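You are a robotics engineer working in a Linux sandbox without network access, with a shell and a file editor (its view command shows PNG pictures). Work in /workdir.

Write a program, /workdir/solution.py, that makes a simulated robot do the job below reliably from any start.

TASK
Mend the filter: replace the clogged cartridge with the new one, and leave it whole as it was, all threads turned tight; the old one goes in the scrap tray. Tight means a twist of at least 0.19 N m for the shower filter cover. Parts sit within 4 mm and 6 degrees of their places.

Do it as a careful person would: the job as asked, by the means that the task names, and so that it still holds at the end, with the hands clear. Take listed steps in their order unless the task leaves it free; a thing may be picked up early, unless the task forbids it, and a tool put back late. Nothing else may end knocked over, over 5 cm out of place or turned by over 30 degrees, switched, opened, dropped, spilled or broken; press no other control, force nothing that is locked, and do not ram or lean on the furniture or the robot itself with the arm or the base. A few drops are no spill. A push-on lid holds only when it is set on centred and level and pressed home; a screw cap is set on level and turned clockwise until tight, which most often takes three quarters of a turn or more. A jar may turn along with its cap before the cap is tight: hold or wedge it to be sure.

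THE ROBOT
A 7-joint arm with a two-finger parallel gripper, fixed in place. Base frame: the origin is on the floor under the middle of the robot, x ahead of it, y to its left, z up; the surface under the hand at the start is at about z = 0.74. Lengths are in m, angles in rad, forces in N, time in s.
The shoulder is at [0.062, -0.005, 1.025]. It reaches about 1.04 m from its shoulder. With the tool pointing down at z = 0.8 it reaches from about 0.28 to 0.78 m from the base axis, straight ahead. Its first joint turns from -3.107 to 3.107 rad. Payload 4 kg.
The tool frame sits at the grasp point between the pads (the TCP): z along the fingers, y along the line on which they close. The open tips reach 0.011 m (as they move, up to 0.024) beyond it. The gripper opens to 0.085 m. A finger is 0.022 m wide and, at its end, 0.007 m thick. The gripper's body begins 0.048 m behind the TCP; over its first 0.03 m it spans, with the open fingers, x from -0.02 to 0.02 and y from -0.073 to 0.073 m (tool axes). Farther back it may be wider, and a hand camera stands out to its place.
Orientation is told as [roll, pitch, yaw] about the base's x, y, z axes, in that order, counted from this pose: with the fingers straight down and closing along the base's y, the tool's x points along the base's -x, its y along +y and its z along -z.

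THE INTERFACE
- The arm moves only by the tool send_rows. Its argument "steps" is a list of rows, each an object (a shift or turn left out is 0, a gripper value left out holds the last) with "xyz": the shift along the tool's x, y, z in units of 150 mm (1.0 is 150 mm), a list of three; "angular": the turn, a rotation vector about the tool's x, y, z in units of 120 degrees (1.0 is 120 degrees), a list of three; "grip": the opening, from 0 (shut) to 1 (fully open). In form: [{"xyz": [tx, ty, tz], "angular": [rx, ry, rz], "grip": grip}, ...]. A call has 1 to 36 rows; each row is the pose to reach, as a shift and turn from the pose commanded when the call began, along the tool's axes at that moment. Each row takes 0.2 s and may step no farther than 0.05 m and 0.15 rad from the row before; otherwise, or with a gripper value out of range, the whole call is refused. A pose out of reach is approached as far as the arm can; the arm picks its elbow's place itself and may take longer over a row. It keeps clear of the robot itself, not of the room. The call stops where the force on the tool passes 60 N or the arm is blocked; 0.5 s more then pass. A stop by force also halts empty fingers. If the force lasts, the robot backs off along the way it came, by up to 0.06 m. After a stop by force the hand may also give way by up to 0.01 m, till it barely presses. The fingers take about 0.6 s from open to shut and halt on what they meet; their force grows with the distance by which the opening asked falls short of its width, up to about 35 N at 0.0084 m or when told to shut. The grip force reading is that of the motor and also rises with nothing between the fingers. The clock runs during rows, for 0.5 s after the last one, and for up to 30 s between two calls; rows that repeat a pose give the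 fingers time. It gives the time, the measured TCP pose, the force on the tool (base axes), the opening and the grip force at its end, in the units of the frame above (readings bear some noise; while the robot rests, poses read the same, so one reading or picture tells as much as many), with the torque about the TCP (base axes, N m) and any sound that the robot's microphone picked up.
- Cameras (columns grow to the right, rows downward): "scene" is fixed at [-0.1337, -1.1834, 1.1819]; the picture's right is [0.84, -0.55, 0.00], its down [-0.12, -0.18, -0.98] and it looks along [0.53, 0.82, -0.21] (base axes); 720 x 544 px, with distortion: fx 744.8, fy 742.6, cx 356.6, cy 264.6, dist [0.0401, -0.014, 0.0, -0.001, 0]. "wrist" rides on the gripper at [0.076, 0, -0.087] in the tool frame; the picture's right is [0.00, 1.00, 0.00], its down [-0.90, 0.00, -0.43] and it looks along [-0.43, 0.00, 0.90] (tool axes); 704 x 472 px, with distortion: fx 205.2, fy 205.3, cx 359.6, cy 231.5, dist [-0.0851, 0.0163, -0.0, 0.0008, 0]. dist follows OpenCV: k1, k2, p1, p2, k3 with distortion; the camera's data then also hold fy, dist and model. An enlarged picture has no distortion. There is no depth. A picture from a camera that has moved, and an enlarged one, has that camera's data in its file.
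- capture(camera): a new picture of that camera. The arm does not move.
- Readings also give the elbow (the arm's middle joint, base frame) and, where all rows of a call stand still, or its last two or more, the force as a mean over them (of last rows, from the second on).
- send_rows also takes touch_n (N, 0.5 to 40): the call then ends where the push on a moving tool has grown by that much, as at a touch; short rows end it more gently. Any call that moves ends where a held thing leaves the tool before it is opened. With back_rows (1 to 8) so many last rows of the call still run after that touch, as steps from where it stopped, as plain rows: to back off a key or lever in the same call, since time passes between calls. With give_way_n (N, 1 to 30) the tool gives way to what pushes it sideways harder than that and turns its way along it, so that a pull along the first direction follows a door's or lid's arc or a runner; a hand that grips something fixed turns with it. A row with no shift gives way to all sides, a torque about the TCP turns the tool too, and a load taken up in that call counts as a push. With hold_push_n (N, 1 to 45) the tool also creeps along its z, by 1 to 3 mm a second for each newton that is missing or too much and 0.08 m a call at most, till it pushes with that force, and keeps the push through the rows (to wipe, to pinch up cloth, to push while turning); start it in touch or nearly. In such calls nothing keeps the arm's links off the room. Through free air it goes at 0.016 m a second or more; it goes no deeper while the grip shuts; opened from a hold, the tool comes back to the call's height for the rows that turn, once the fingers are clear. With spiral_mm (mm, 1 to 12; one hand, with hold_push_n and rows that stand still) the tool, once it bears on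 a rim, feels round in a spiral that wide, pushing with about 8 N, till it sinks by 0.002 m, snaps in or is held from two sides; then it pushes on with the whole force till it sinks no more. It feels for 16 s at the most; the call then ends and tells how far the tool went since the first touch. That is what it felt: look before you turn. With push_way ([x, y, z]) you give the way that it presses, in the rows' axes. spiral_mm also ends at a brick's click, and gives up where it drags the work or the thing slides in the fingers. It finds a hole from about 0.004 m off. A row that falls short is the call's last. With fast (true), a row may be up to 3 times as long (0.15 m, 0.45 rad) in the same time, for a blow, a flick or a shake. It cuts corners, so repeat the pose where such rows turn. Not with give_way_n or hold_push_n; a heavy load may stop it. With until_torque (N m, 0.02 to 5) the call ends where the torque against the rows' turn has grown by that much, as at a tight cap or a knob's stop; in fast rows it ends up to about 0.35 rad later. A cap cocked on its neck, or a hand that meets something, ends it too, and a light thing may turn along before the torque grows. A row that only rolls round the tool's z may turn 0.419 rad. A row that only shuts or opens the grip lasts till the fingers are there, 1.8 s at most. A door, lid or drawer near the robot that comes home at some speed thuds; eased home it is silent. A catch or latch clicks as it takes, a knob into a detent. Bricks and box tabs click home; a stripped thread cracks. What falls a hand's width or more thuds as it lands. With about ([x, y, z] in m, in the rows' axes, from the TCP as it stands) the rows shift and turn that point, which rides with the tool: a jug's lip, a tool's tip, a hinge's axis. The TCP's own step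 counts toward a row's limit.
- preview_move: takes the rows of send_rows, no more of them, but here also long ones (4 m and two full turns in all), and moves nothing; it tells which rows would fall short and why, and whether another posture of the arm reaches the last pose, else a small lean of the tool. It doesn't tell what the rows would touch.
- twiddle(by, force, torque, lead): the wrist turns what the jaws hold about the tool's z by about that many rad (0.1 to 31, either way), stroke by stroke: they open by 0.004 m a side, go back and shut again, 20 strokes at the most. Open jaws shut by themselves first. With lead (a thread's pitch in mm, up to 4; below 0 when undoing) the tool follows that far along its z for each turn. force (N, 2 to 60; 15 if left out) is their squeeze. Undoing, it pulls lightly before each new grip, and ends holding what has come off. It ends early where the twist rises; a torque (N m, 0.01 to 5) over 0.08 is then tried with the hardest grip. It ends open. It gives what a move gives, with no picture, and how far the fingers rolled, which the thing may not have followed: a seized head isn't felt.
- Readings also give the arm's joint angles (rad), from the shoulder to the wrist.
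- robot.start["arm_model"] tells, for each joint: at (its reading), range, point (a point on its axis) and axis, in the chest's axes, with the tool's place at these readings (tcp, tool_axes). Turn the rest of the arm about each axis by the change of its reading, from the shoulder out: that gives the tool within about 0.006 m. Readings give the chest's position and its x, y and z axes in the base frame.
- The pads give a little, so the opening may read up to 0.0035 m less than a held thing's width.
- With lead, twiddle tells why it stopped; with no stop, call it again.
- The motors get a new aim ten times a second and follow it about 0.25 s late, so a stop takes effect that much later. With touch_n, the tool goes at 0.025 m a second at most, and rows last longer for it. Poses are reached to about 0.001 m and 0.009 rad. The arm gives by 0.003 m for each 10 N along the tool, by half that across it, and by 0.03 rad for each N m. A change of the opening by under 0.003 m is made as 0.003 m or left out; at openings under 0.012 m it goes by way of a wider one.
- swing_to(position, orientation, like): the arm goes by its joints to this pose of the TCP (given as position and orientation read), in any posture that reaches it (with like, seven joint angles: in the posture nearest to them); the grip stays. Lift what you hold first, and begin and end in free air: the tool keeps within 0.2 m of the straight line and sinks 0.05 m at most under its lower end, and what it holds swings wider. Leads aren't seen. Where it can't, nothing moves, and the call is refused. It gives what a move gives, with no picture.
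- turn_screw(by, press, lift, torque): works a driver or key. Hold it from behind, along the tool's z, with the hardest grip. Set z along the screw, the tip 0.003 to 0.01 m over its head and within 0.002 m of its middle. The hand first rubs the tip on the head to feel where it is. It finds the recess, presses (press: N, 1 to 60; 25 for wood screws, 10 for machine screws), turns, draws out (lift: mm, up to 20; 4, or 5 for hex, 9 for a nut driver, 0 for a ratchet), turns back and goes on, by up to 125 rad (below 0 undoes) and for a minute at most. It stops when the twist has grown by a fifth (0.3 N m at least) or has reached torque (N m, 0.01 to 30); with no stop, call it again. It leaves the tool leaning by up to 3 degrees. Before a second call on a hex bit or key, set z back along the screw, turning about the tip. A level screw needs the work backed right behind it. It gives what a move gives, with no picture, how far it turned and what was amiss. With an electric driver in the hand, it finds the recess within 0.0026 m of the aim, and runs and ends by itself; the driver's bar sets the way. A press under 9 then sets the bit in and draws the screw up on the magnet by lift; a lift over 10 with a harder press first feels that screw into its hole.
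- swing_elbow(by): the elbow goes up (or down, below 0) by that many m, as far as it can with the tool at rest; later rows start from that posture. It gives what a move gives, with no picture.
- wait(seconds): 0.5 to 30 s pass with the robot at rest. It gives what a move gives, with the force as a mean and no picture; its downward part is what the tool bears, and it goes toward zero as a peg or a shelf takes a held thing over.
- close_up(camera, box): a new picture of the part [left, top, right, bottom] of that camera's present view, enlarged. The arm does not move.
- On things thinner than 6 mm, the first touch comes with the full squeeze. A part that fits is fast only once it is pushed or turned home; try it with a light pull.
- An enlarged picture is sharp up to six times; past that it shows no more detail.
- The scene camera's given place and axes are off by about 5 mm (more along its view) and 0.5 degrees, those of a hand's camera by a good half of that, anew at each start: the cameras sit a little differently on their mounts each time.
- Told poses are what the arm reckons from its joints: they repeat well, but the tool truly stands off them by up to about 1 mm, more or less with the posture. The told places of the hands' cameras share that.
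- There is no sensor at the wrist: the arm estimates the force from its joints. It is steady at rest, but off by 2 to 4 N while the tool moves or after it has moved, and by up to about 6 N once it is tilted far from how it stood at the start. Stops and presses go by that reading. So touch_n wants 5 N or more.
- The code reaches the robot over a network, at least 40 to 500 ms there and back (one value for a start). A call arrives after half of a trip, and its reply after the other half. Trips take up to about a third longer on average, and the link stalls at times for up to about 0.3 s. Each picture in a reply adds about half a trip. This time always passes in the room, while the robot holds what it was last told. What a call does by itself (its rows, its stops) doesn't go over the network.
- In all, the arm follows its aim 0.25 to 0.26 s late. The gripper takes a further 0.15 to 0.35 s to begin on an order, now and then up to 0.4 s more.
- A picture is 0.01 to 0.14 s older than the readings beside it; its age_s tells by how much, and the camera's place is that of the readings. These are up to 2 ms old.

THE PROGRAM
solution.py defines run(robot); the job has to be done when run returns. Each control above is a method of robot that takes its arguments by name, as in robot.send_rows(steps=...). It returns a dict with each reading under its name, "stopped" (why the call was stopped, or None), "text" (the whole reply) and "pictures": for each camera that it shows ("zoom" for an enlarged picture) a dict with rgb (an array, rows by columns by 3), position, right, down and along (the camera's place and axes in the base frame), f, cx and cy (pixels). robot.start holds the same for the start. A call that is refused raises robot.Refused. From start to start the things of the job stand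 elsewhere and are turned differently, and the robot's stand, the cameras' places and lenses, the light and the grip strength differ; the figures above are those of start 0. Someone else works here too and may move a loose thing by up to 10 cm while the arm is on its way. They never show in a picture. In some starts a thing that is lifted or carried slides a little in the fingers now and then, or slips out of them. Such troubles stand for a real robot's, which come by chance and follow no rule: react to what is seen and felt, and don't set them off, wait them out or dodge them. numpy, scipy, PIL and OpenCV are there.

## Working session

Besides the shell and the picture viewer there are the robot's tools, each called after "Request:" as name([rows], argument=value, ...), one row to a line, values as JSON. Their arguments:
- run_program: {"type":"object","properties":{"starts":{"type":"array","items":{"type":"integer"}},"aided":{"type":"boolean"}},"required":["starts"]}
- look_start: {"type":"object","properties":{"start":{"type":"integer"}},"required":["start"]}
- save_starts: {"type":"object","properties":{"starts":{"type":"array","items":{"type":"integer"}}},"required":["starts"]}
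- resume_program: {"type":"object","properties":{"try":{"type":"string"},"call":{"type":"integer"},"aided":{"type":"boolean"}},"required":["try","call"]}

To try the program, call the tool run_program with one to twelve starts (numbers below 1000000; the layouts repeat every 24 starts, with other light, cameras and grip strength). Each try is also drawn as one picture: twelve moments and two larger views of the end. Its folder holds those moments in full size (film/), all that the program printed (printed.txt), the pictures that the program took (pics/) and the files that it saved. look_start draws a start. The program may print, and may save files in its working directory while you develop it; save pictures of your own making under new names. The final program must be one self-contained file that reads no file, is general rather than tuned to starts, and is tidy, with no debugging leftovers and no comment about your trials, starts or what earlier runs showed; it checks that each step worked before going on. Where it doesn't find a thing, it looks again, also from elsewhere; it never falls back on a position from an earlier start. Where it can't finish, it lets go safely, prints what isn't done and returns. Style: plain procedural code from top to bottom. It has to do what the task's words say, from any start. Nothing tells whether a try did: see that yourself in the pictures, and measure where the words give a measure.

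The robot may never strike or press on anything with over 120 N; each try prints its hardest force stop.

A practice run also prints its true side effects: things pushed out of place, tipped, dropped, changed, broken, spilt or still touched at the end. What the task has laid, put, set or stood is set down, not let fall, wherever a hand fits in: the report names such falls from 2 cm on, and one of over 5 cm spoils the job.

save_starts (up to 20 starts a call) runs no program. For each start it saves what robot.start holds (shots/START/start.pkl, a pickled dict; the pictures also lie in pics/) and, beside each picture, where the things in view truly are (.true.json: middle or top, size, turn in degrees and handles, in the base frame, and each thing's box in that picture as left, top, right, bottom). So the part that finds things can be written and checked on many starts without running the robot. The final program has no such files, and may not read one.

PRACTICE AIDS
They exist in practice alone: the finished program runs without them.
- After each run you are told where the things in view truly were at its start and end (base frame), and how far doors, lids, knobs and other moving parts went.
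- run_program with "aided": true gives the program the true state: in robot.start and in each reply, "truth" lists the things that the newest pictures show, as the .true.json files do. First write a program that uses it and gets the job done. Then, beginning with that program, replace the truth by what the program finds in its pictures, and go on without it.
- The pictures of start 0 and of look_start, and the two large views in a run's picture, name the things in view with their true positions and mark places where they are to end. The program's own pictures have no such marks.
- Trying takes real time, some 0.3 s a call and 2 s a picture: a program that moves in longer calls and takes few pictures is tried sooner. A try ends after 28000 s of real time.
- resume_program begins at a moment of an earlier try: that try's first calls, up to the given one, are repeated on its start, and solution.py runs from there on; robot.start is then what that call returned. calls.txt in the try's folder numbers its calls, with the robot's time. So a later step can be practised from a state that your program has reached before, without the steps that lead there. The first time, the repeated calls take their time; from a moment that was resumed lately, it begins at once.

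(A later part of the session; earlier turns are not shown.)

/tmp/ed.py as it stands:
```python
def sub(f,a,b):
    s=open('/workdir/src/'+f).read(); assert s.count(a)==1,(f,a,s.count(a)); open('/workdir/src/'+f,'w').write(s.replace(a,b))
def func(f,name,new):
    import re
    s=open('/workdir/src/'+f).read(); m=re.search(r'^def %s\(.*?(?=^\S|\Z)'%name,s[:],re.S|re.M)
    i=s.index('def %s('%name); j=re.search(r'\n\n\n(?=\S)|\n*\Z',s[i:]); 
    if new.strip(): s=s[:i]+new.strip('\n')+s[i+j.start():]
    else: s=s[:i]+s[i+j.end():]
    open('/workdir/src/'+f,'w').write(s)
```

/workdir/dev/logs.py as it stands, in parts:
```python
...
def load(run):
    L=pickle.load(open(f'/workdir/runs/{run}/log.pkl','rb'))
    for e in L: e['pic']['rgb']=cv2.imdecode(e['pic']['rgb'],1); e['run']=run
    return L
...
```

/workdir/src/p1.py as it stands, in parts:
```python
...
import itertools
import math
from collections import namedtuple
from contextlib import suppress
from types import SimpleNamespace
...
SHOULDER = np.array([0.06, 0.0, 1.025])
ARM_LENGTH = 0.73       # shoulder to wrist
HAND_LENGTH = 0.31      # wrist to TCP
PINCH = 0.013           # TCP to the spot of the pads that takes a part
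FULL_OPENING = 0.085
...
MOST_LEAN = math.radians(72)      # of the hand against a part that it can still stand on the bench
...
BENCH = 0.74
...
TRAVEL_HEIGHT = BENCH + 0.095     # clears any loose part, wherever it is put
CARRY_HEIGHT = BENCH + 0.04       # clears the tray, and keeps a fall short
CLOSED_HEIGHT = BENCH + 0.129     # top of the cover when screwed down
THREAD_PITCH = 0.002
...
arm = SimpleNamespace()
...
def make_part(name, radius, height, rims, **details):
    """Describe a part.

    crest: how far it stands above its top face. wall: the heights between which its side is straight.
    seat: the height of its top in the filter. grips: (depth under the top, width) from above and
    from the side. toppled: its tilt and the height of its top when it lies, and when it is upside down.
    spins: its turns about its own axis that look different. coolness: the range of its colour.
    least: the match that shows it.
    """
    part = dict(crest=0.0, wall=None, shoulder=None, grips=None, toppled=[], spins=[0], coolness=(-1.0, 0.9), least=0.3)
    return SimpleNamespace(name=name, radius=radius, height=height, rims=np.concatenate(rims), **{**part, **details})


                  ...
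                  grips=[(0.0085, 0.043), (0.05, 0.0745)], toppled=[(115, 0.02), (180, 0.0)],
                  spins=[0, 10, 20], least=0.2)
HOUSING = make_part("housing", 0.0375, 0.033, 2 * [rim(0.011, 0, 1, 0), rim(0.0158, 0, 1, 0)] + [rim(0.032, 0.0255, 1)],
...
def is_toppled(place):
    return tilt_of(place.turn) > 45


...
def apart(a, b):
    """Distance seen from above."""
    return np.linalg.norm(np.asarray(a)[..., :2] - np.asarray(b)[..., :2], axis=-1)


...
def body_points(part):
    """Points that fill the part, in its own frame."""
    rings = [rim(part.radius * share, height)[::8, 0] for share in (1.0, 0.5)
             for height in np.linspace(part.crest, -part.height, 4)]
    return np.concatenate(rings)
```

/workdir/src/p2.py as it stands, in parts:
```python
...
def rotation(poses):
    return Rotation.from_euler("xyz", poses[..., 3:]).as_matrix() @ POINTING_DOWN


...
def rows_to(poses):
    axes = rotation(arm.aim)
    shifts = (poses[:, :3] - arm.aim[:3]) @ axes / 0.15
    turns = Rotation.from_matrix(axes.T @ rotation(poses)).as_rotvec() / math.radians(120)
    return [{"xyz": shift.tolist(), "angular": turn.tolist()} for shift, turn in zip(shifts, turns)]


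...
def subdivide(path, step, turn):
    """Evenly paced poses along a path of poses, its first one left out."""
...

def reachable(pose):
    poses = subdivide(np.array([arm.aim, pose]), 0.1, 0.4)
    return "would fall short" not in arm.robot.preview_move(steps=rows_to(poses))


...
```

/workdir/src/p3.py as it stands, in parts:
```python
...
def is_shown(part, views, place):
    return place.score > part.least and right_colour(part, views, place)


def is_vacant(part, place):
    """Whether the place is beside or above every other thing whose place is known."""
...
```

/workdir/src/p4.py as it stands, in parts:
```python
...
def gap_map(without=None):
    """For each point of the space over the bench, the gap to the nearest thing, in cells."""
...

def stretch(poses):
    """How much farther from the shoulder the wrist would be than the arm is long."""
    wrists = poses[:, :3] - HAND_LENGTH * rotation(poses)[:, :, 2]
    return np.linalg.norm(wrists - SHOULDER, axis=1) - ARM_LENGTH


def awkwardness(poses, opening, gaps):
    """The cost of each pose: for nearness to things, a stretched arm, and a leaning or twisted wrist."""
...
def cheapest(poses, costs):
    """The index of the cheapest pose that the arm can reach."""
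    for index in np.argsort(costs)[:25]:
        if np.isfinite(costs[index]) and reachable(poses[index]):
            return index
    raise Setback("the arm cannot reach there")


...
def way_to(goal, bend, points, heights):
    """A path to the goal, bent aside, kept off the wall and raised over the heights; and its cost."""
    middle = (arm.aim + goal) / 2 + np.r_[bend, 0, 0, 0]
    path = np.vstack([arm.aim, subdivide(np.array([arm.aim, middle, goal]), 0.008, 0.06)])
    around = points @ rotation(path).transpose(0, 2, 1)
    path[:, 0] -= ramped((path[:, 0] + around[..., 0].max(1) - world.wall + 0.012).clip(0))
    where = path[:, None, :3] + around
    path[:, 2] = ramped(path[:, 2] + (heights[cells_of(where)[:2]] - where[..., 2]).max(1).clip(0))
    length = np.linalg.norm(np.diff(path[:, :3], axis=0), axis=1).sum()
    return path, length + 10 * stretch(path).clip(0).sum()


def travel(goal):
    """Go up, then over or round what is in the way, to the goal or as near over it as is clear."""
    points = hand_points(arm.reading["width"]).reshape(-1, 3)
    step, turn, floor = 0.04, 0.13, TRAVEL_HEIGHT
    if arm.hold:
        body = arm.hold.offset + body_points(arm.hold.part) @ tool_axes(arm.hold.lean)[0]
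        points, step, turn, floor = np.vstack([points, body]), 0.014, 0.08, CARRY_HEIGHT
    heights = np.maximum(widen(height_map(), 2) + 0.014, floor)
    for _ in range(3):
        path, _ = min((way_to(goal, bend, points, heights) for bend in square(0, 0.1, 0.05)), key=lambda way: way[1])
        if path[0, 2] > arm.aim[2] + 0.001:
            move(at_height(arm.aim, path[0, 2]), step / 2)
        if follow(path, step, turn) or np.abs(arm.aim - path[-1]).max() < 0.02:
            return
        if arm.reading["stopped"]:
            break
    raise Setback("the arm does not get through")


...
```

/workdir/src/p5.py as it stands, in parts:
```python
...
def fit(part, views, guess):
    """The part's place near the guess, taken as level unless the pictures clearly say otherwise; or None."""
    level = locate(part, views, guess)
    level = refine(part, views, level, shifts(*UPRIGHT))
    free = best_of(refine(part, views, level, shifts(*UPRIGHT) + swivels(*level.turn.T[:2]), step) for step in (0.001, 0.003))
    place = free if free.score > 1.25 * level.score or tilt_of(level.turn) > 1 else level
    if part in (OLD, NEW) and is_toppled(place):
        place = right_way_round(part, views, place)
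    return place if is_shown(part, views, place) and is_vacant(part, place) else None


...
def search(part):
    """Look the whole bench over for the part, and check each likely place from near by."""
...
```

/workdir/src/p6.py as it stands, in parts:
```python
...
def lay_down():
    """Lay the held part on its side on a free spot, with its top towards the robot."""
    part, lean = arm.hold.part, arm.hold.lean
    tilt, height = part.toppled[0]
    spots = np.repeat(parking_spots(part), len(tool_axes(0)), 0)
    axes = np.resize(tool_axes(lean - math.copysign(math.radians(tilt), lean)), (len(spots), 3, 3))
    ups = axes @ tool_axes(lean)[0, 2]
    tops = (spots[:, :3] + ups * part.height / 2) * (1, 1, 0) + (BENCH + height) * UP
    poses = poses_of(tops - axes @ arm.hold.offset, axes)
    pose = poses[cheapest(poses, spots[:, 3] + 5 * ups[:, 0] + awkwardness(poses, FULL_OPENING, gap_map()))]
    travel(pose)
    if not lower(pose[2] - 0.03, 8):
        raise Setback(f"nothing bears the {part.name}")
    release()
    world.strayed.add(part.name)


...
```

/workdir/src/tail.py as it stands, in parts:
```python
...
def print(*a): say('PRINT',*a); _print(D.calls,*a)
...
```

View /workdir/runs/034_start84/film.png

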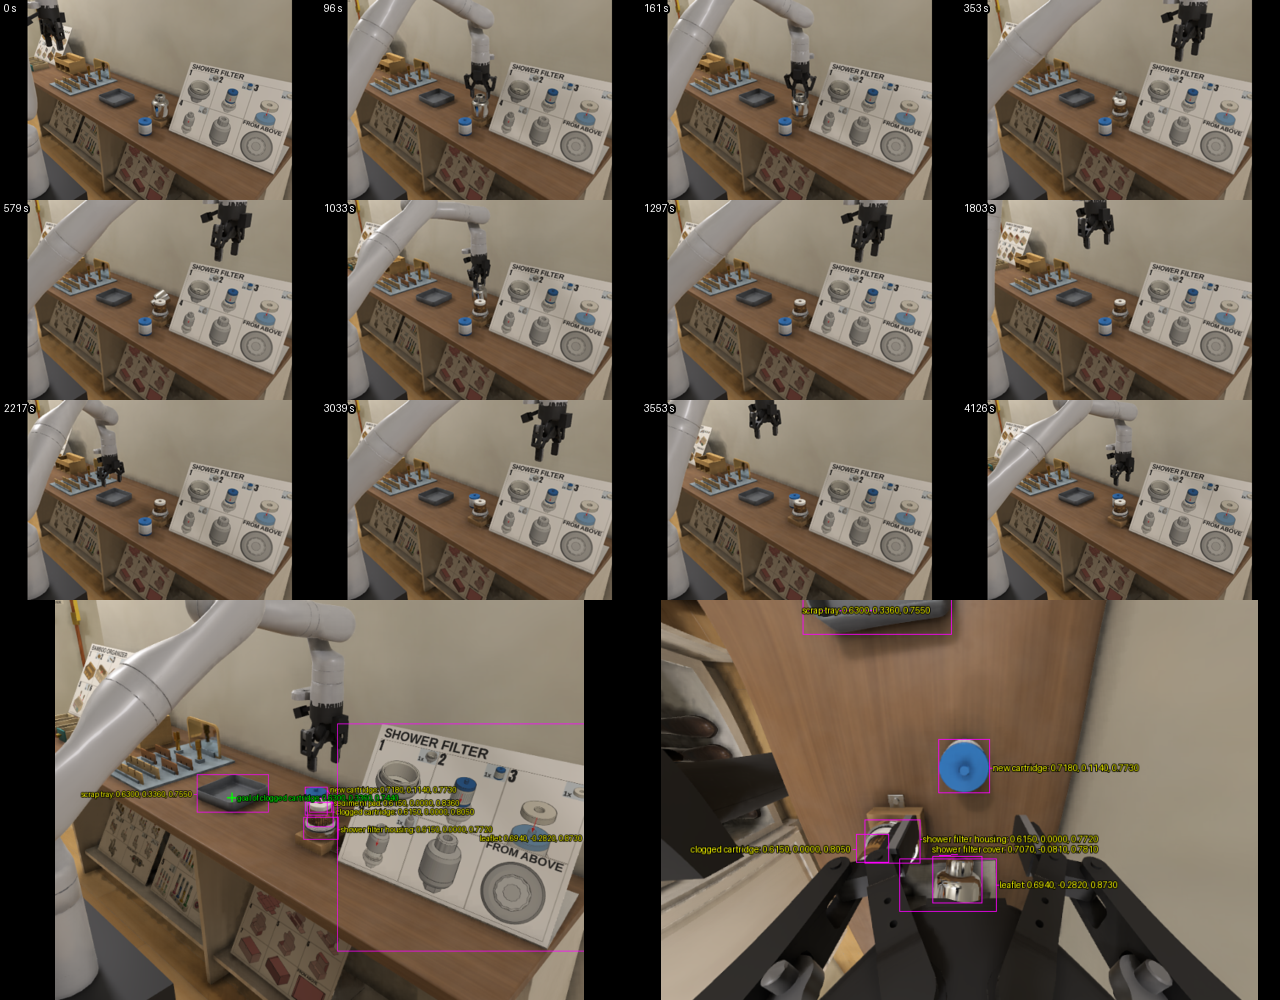

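```bash
cd /workdir; cat > /tmp/e6.py <<'E'
exec(open('/tmp/ed.py').read())
sub('p1.py','''CARRY_HEIGHT = BENCH + 0.04       # clears the tray, and keeps a fall short
''','')
sub('p1.py','''ARM_LENGTH = 0.73       # shoulder to wrist
''','''ARM_SPAN = (0.25, 0.73)     # shoulder to wrist, folded and stretched
''')
sub('p1.py','''    least: the match that shows it.
    """
    part = dict(crest=0.0, wall=None, shoulder=None, grips=None, toppled=[], spins=[0], coolness=(-1.0, 0.9), least=0.3)''',
'''    least: the match that shows it. clearance: how high over the bench it is carried.
    """
    part = dict(crest=0.0, wall=None, shoulder=None, grips=None, toppled=[], spins=[0], coolness=(-1.0, 0.9),
                least=0.3, clearance=0.044)''')
sub('p1.py','''spins=[0, 10, 20], least=0.2)''','''spins=[0, 10, 20], least=0.2, clearance=0.018)''')
func('p2.py','reachable','''
def corners(goal, bend=(0, 0, 0)):
    """A way to the goal, bent aside. A hand that leans far rights itself for it, or the wrist would wind up."""
    ends = np.array([arm.aim, goal])
    between = ends.mean(0)
    if np.abs(ends[:, 3:5]).max() > 0.4 and (apart(*ends) > 0.08 or np.ptp(ends[:, 5]) > 0.3):
        between = np.c_[ends[:, :3], ends[:, 3:5].clip(-0.15, 0.15), ends[:, 5]]
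    return np.vstack([arm.aim, between + np.r_[bend, 0, 0, 0], goal])


def reachable(pose):
    """Whether the arm gets to the pose, even if it has to give a little on the way."""
    poses = subdivide(corners(pose), 0.1, 0.4)
    short = re.search(r"would fall short: row ([\\d, ]+)", arm.robot.preview_move(steps=rows_to(poses))["text"])
    return not short or str(len(poses)) not in re.findall(r"\\d+", short[1])
''')
sub('p1.py','''import math
''','''import math
import re
''')
func('p4.py','stretch','''
def stretch(poses):
    """By how much the wrist would be too far from the shoulder, or too near to it."""
    wrists = poses[:, :3] - HAND_LENGTH * rotation(poses)[:, :, 2]
    spans = np.linalg.norm(wrists - SHOULDER, axis=1)
    return np.maximum(ARM_SPAN[0] - spans, spans - ARM_SPAN[1])
''')
sub('p4.py','''    middle = (arm.aim + goal) / 2 + np.r_[bend, 0, 0, 0]
    path = np.vstack([arm.aim, subdivide(np.array([arm.aim, middle, goal]), 0.008, 0.06)])''','''    path = np.vstack([arm.aim, subdivide(corners(goal, bend), 0.008, 0.06)])''')
sub('p4.py','''0.014, 0.08, CARRY_HEIGHT''','''0.02, 0.08, BENCH + arm.hold.part.clearance''')
sub('p5.py','''    return place if is_shown(part, views, place) and is_vacant(part, place) else None''',
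'''    sunken = place.top[2] + (body_points(part) @ place.turn[2]).min() < BENCH - 0.025 * is_toppled(place) - 0.006
    return place if is_shown(part, views, place) and is_vacant(part, place) and not sunken else None''')
sub('p5.py','''(body_points(part) @ place.turn[2]).min() < BENCH - 0.025 * is_toppled(place) - 0.006''','''(part.rims[:, 0] @ place.turn[2]).min() < BENCH - 0.006''')
sub('p6.py','''"""Lay the held part on its side on a free spot, with its top towards the robot."""''','''"""Lay the held part on its side on a free spot, so that a new grip can stand it up."""''')
sub('p6.py','''    pose = poses[cheapest(poses, spots[:, 3] + 5 * ups[:, 0] + awkwardness(poses, FULL_OPENING, gap_map()))]''',
'''    regrips, gaps = poses + np.r_[0, 0, 0, 0, math.copysign(MOST_LEAN - 0.2, lean) - lean, 0], gap_map()
    costs = spots[:, 3] + awkwardness(poses, FULL_OPENING, gaps) + awkwardness(regrips, FULL_OPENING, gaps)
    pose = poses[cheapest(poses, costs)]''')
E
python /tmp/e6.py; grep -h "preview short" runs/034_start84/trace.txt | cut -c1-200 | sed -E 's/^[0-9 .]+//' | sort | uniq -c | sort -rn | head -8; grep -n "body_points" src/p*.py; python - <<'E'
import pickle,glob
s=pickle.load(open(sorted(glob.glob('/workdir/shots/*/start.pkl'))[0],'rb'))
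for j in s['arm_model']['joints'] if 'joints' in s['arm_model'] else s['arm_model']: print(j)
E
```

```text
     12 preview short would fall short: row 2, 3, 4, 5, 6 (row 2: joint 4 at its end (1 is at the shoulder); short by 0.002 m and 0.052 rad; another posture of the arm reac
     11 preview short would fall short: row 3, 4, 5, 6, 7, 8 (row 3: joint 4 at its end (1 is at the shoulder); short by 0.002 m and 0.209 rad; another posture of the arm r
     10 preview short would fall short: row 3, 4, 5, 6, 7, 8 (row 3: joint 4 at its end (1 is at the shoulder); short by 0.003 m and 0.105 rad; another posture of the arm r
      9 preview short would fall short: row 2, 3, 4, 5 (row 2: joint 4 at its end (1 is at the shoulder); short by 0.002 m and 0.105 rad; another posture of the arm reaches
      8 preview short would fall short: row 9 (row 9: joint 7 at its end (1 is at the shoulder); short by 0.002 m and 1.414 rad; another posture of the arm reaches the last
      8 preview short would fall short: row 3, 4, 5, 6, 7, 8 (row 3: joint 4 at its end (1 is at the shoulder); short by 0.002 m and 0.052 rad; another posture of the arm r
      7 preview short would fall short: row 4, 5, 6, 7, 8 (row 4: joint 4 at its end (1 is at the shoulder); short by 0.002 m and 0.314 rad; another posture of the arm reac
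      7 preview short would fall short: row 4, 5, 6, 7, 8 (row 4: joint 4 at its end (1 is at the shoulder); short by 0.002 m and 0.209 rad; another posture of the arm reac
src/p1.py:150:def body_points(part):
src/p4.py:186:        body = arm.hold.offset + body_points(arm.hold.part) @ tool_axes(arm.hold.lean)[0]
at
range
point
axis
slides
tcp
tool_axes
```

```bash
cd /workdir; ls; ls src dev; cat dev/build.sh; wc -l src/p*.py; cat src/p1.py src/p2.py
```

```text
dev
pics
runs
shots
solution.py
src
start0
dev:
a1.py
build.sh
c1.py
c2.py
e1.py
e2.py
e3.py
e4.py
e5.py
e6.py
e7.py
e8.py
e9.py
f1.py
f2.py
f3.py
f4.py
f5.py
g1.py
h1.py
h2.py
h3.py
h4.py
h5.py
h6.py
h7.py
h8.py
lib0.py
logs.py
mont.py
off.py
pr.sh
src_032
tr.sh
vis.py

src:
p1.py
p2.py
p3.py
p4.py
p5.py
p6.py
p7.py
tail.py
x_basin.py
x_drop.py
x_fall.py
x_strip.py
x_survey.py
#!/bin/bash
cd /workdir/src; cat p[1-7].py $( [ "$1" = final ] || echo ${1:-tail.py} $2 ) > ../solution.py; cd ..; python -c "import ast;ast.parse(open('solution.py').read())"; python -m pyflakes solution.py 2>/dev/null | head; wc -l solution.py
  156 src/p1.py
  116 src/p2.py
  224 src/p3.py
  211 src/p4.py
  192 src/p5.py
  179 src/p6.py
  246 src/p7.py
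 1324 total
"""Mend the shower filter: swap its clogged cartridge for the new one and close it tight again.

A pose of the hand is [x, y, z, roll, pitch, yaw]. A place of a part is the middle of its top face
and the rotation from upright to how it stands. All is in the base frame, in m, rad and N.
"""
import itertools
import math
import re
from collections import namedtuple
from contextlib import suppress
from types import SimpleNamespace

import cv2
import numpy as np
from scipy.optimize import least_squares
from scipy.spatial.transform import Rotation

UP = np.array([0.0, 0.0, 1.0])
UPRIGHT = np.eye(3)

# The robot.
POINTING_DOWN = np.diag([-1.0, 1.0, -1.0])
SHOULDER = np.array([0.06, 0.0, 1.025])
ARM_SPAN = (0.25, 0.73)     # shoulder to wrist, folded and stretched
HAND_LENGTH = 0.31      # wrist to TCP
PINCH = 0.013           # TCP to the spot of the pads that takes a part
FULL_OPENING = 0.085
CAMERA_OFFSET = 0.076
MOST_LEAN = math.radians(72)      # of the hand against a part that it can still stand on the bench
EASY_YAW = -math.pi / 2
EASY_JOINTS = [0.0, 0.5, 0.0, 1.1, 0.0, 1.5, 1.57]

# The bench and the filter.
BENCH = 0.74
SURVEY_HEIGHT = BENCH + 0.37
TRAVEL_HEIGHT = BENCH + 0.095     # clears any loose part, wherever it is put
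CLOSED_HEIGHT = BENCH + 0.129     # top of the cover when screwed down
THREAD_PITCH = 0.002
THREAD_TURNS = 3
TIGHT_TWIST = 0.4

# The map of the bench.
CELL = 0.005
MAP_CORNER = np.array([0.0, -0.7, BENCH])
MAP_SHAPE = (220, 280, 80)
GROUND = MAP_CORNER + CELL * np.moveaxis(np.indices((*MAP_SHAPE[:2], 1)), 0, -1)[:, :, 0]
CROWDING = np.array([12, 3, 1.5, 0.8, 0.4, 0.2, 0])     # cost of a gap of so many cells

Place = namedtuple("Place", "top turn score", defaults=(UPRIGHT, 0.0))
Hold = namedtuple("Hold", "part offset lean width bias", defaults=(0.0,))

arm = SimpleNamespace()
world = SimpleNamespace()


class Setback(Exception):
    """A step did not work out, and may be tried again."""


# ---------------------------------------------------------------------------------------------
# The parts

def rim(radius, height, face=0, wall=1, flutes=0.0, squareness=2):
    """A closed edge: its points, its tangents and the normals of the two faces that meet there."""
    angle = np.linspace(0, 2 * np.pi, round(2 * np.pi * radius / 0.001), endpoint=False)
    out = np.stack([np.cos(angle), np.sin(angle), 0 * angle], 1)
    size = (radius + flutes * np.cos(12 * angle)) / np.linalg.norm(out, squareness, axis=1)
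    points = out * size[:, None] + height * UP
    tangents = np.roll(points, -1, 0) - np.roll(points, 1, 0)
    tangents /= np.linalg.norm(tangents, axis=1, keepdims=True)
    return np.stack([points, tangents, wall * out, 0 * out + face * UP], 1)


def make_part(name, radius, height, rims, **details):
    """Describe a part.

    crest: how far it stands above its top face. wall: the heights between which its side is straight.
    seat: the height of its top in the filter. grips: (depth under the top, width) from above and
    from the side. toppled: its tilt and the height of its top when it lies, and when it is upside down.
    spins: its turns about its own axis that look different. coolness: the range of its colour.
    least: the match that shows it. clearance: how high over the bench it is carried.
    """
    part = dict(crest=0.0, wall=None, shoulder=None, grips=None, toppled=[], spins=[0], coolness=(-1.0, 0.9),
                least=0.3, clearance=0.044)
    return SimpleNamespace(name=name, radius=radius, height=height, rims=np.concatenate(rims), **{**part, **details})


def make_cartridge(name, **details):
    rims = [rim(0.02675, 0, 1), rim(0.02675, -0.008), rim(0.02675, -0.05), rim(0.02675, -0.059, -1),
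            rim(0.005, 0.008, 1)]
    return make_part(name, 0.02675, 0.059, rims, crest=0.008, wall=(0.0, -0.059), seat=BENCH + 0.091,
                     grips=[(0.017, 0.0535), (0.022, 0.0535)], toppled=[(90, 0.027), (160, 0.009)], **details)


OLD = make_cartridge("clogged cartridge", least=0.2)
NEW = make_cartridge("new cartridge", coolness=(0.9, 3.0))
PAD = make_part("pad", 0.0235, 0.0095, [rim(0.0235, 0, 1), rim(0.0235, -0.009, -1), rim(0.007, 0, 1, 0)],
                seat=BENCH + 0.101, grips=[(0.0, 0.046)], coolness=(0.2, 0.9), least=0.35)
COVER = make_part("cover", 0.0373, 0.083,
                  2 * [rim(0.0193, 0, 1, flutes=0.0006), rim(0.00985, 0, 1, 0, flutes=0.0003)]
                  + [rim(0.021, -0.003, flutes=0.0007), rim(0.0373, -0.083, -1)],
                  wall=(-0.037, -0.083), shoulder=0.018, seat=CLOSED_HEIGHT + THREAD_TURNS * THREAD_PITCH,
                  grips=[(0.0085, 0.043), (0.05, 0.0745)], toppled=[(115, 0.02), (180, 0.0)],
                  spins=[0, 10, 20], least=0.2, clearance=0.018)
HOUSING = make_part("housing", 0.0375, 0.033, 2 * [rim(0.011, 0, 1, 0), rim(0.0158, 0, 1, 0)] + [rim(0.032, 0.0255, 1)],
                    crest=0.026, least=0.4)
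TRAY = make_part("scrap tray", 0.09, 0.03, [rim(half, 0, 1, squareness=14) for half in (0.067, 0.07)],
                 spins=range(0, 90, 10), coolness=(0.3, 0.9))
SPIGOT = make_part("spigot", 0.005, 0.0, [rim(0.005, 0.008, 1), rim(0.005, 0.0)], wall=(0.008, 0.0), least=0.2)
PARTS = {part.name: part for part in (OLD, NEW, PAD, COVER, HOUSING, TRAY)}


def unit(vector):
    return vector / np.linalg.norm(vector)


def spin(degrees):
    return Rotation.from_rotvec(math.radians(degrees) * UP).as_matrix()


def tilt_of(turn):
    return math.degrees(math.acos(np.clip(turn[2, 2], -1, 1)))


def is_toppled(place):
    return tilt_of(place.turn) > 45


def middle_of(part, place):
    return place.top - place.turn[:, 2] * part.height / 2


def tilted(tilts, step):
    """Turns by these tilts (degrees), towards every so many degrees round about."""
    ways = [(tilt, way) for tilt in tilts for way in range(0, 360 if tilt % 180 else 1, step)]
    return Rotation.from_euler("yz", ways, degrees=True).as_matrix()


def apart(a, b):
    """Distance seen from above."""
    return np.linalg.norm(np.asarray(a)[..., :2] - np.asarray(b)[..., :2], axis=-1)


def square(centre, half, step):
    """A level grid of points round a centre."""
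    offsets = np.arange(-round(half / step), round(half / step) + 1) * step
    return centre + np.array([(x, y, 0) for x in offsets for y in offsets])


def body_points(part):
    """Points that fill the part, in its own frame."""
    rings = [rim(part.radius * share, height)[::8, 0] for share in (1.0, 0.5)
             for height in np.linspace(part.crest, -part.height, 4)]
    return np.concatenate(rings)


# ---------------------------------------------------------------------------------------------
# Moving the arm

def rotation(poses):
    return Rotation.from_euler("xyz", poses[..., 3:]).as_matrix() @ POINTING_DOWN


def bearing(points):
    return np.arctan2(points[..., 1] - SHOULDER[1], points[..., 0] - SHOULDER[0])


def poses_of(positions, axes):
    """Poses for these positions and tool axes, with the yaw wound as the wrist can follow it."""
    angles = Rotation.from_matrix(axes @ POINTING_DOWN).as_euler("xyz")
    angles[..., 2] = bearing(positions) - (bearing(positions) - angles[..., 2]) % (2 * np.pi)
    return np.concatenate([positions, angles], -1)


def at_height(pose, z):
    return np.r_[pose[:2], z, pose[3:]]


def measured():
    pose = np.r_[arm.reading["position"], arm.reading["orientation"]]
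    pose[5] += 2 * np.pi * round((arm.aim[5] - pose[5]) / (2 * np.pi))
    return pose


def rows_to(poses):
    axes = rotation(arm.aim)
    shifts = (poses[:, :3] - arm.aim[:3]) @ axes / 0.15
    turns = Rotation.from_matrix(axes.T @ rotation(poses)).as_rotvec() / math.radians(120)
    return [{"xyz": shift.tolist(), "angular": turn.tolist()} for shift, turn in zip(shifts, turns)]


def send(rows, end, **options):
    """Send rows that lead to the pose end; True if they ran through. Notices a lost hold."""
    arm.reading = arm.robot.send_rows(steps=rows, **options)
    arm.aim = np.array(end)
    complete = not arm.reading["stopped"] and "out of reach" not in arm.reading["text"]
    if not complete:
        arm.aim = measured()
    if arm.hold and ("left the tool" in arm.reading["text"] or arm.reading["width"] < arm.hold.width - 0.01):
        part, top, arm.hold = arm.hold.part, held_top(), None
        beneath = height_map()[apart(GROUND, top) < part.radius].max(initial=BENCH)
        world.places[part.name] = Place(np.r_[top[:2], beneath + part.height])
        world.strayed.add(part.name)
        raise Setback(f"the {part.name} slipped out of the fingers")
    return complete


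def subdivide(path, step, turn):
    """Evenly paced poses along a path of poses, its first one left out."""
    legs = np.diff(path, axis=0)
    paces = np.maximum(np.linalg.norm(legs[:, :3], axis=1) / step, np.abs(legs[:, 3:]).sum(1) / turn)
    clock = np.r_[0, np.cumsum(paces + 1e-6)]
    ticks = np.linspace(0, clock[-1], math.ceil(clock[-1]) + 1)[1:]
    return np.stack([np.interp(ticks, clock, column) for column in path.T], 1)


def follow(path, step, turn=0.13, **options):
    """Go along a path, by step and turn a row, and come to rest; False if something ended it early."""
    poses = subdivide(np.vstack([arm.aim, path]), step, turn)
    poses = np.vstack([poses, poses[-1], poses[-1]])
    for chunk in np.array_split(poses, math.ceil(len(poses) / min(36, 3 // turn))):
        if not send(rows_to(chunk), chunk[-1], **options):
            return False
    return True


def move(path, step=0.04, turn=0.13):
    if not follow(path, step, turn):
        raise Setback(f"the arm was stopped: {arm.reading['stopped'] or 'out of reach'}")


def settle(pose):
    """Come to a nearby pose in free air, and correct by the measured pose."""
    move(pose, 0.01, 0.05)
    for _ in range(2):
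        error = np.abs(measured() - pose)
        if error[:3].max() < 0.0005 and error[3:].max() < 0.006:
            break
        arm.aim = measured()
        move(pose, 0.01, 0.05)


def lower(z, force):
    """Go straight down to z, but no farther than a touch of that force; True at a touch."""
    return not follow(at_height(arm.aim, z), 0.004, touch_n=force)


def set_fingers(opening):
    send([{"grip": min(opening / FULL_OPENING, 1.0)}], arm.aim)


def corners(goal, bend=(0, 0, 0)):
    """A way to the goal, bent aside. A hand that leans far rights itself for it, or the wrist would wind up."""
    ends = np.array([arm.aim, goal])
    between = ends.mean(0)
    if np.abs(ends[:, 3:5]).max() > 0.4 and (apart(*ends) > 0.08 or np.ptp(ends[:, 5]) > 0.3):
        between = np.c_[ends[:, :3], ends[:, 3:5].clip(-0.15, 0.15), ends[:, 5]]
    return np.vstack([arm.aim, between + np.r_[bend, 0, 0, 0], goal])


def reachable(pose):
    """Whether the arm gets to the pose, even if it has to give a little on the way."""
    poses = subdivide(corners(pose), 0.1, 0.4)
    short = re.search(r"would fall short: row ([\d, ]+)", arm.robot.preview_move(steps=rows_to(poses))["text"])
    return not short or str(len(poses)) not in re.findall(r"\d+", short[1])


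def held_top():
    pose = measured()
    return pose[:3] + rotation(pose) @ arm.hold.offset
```

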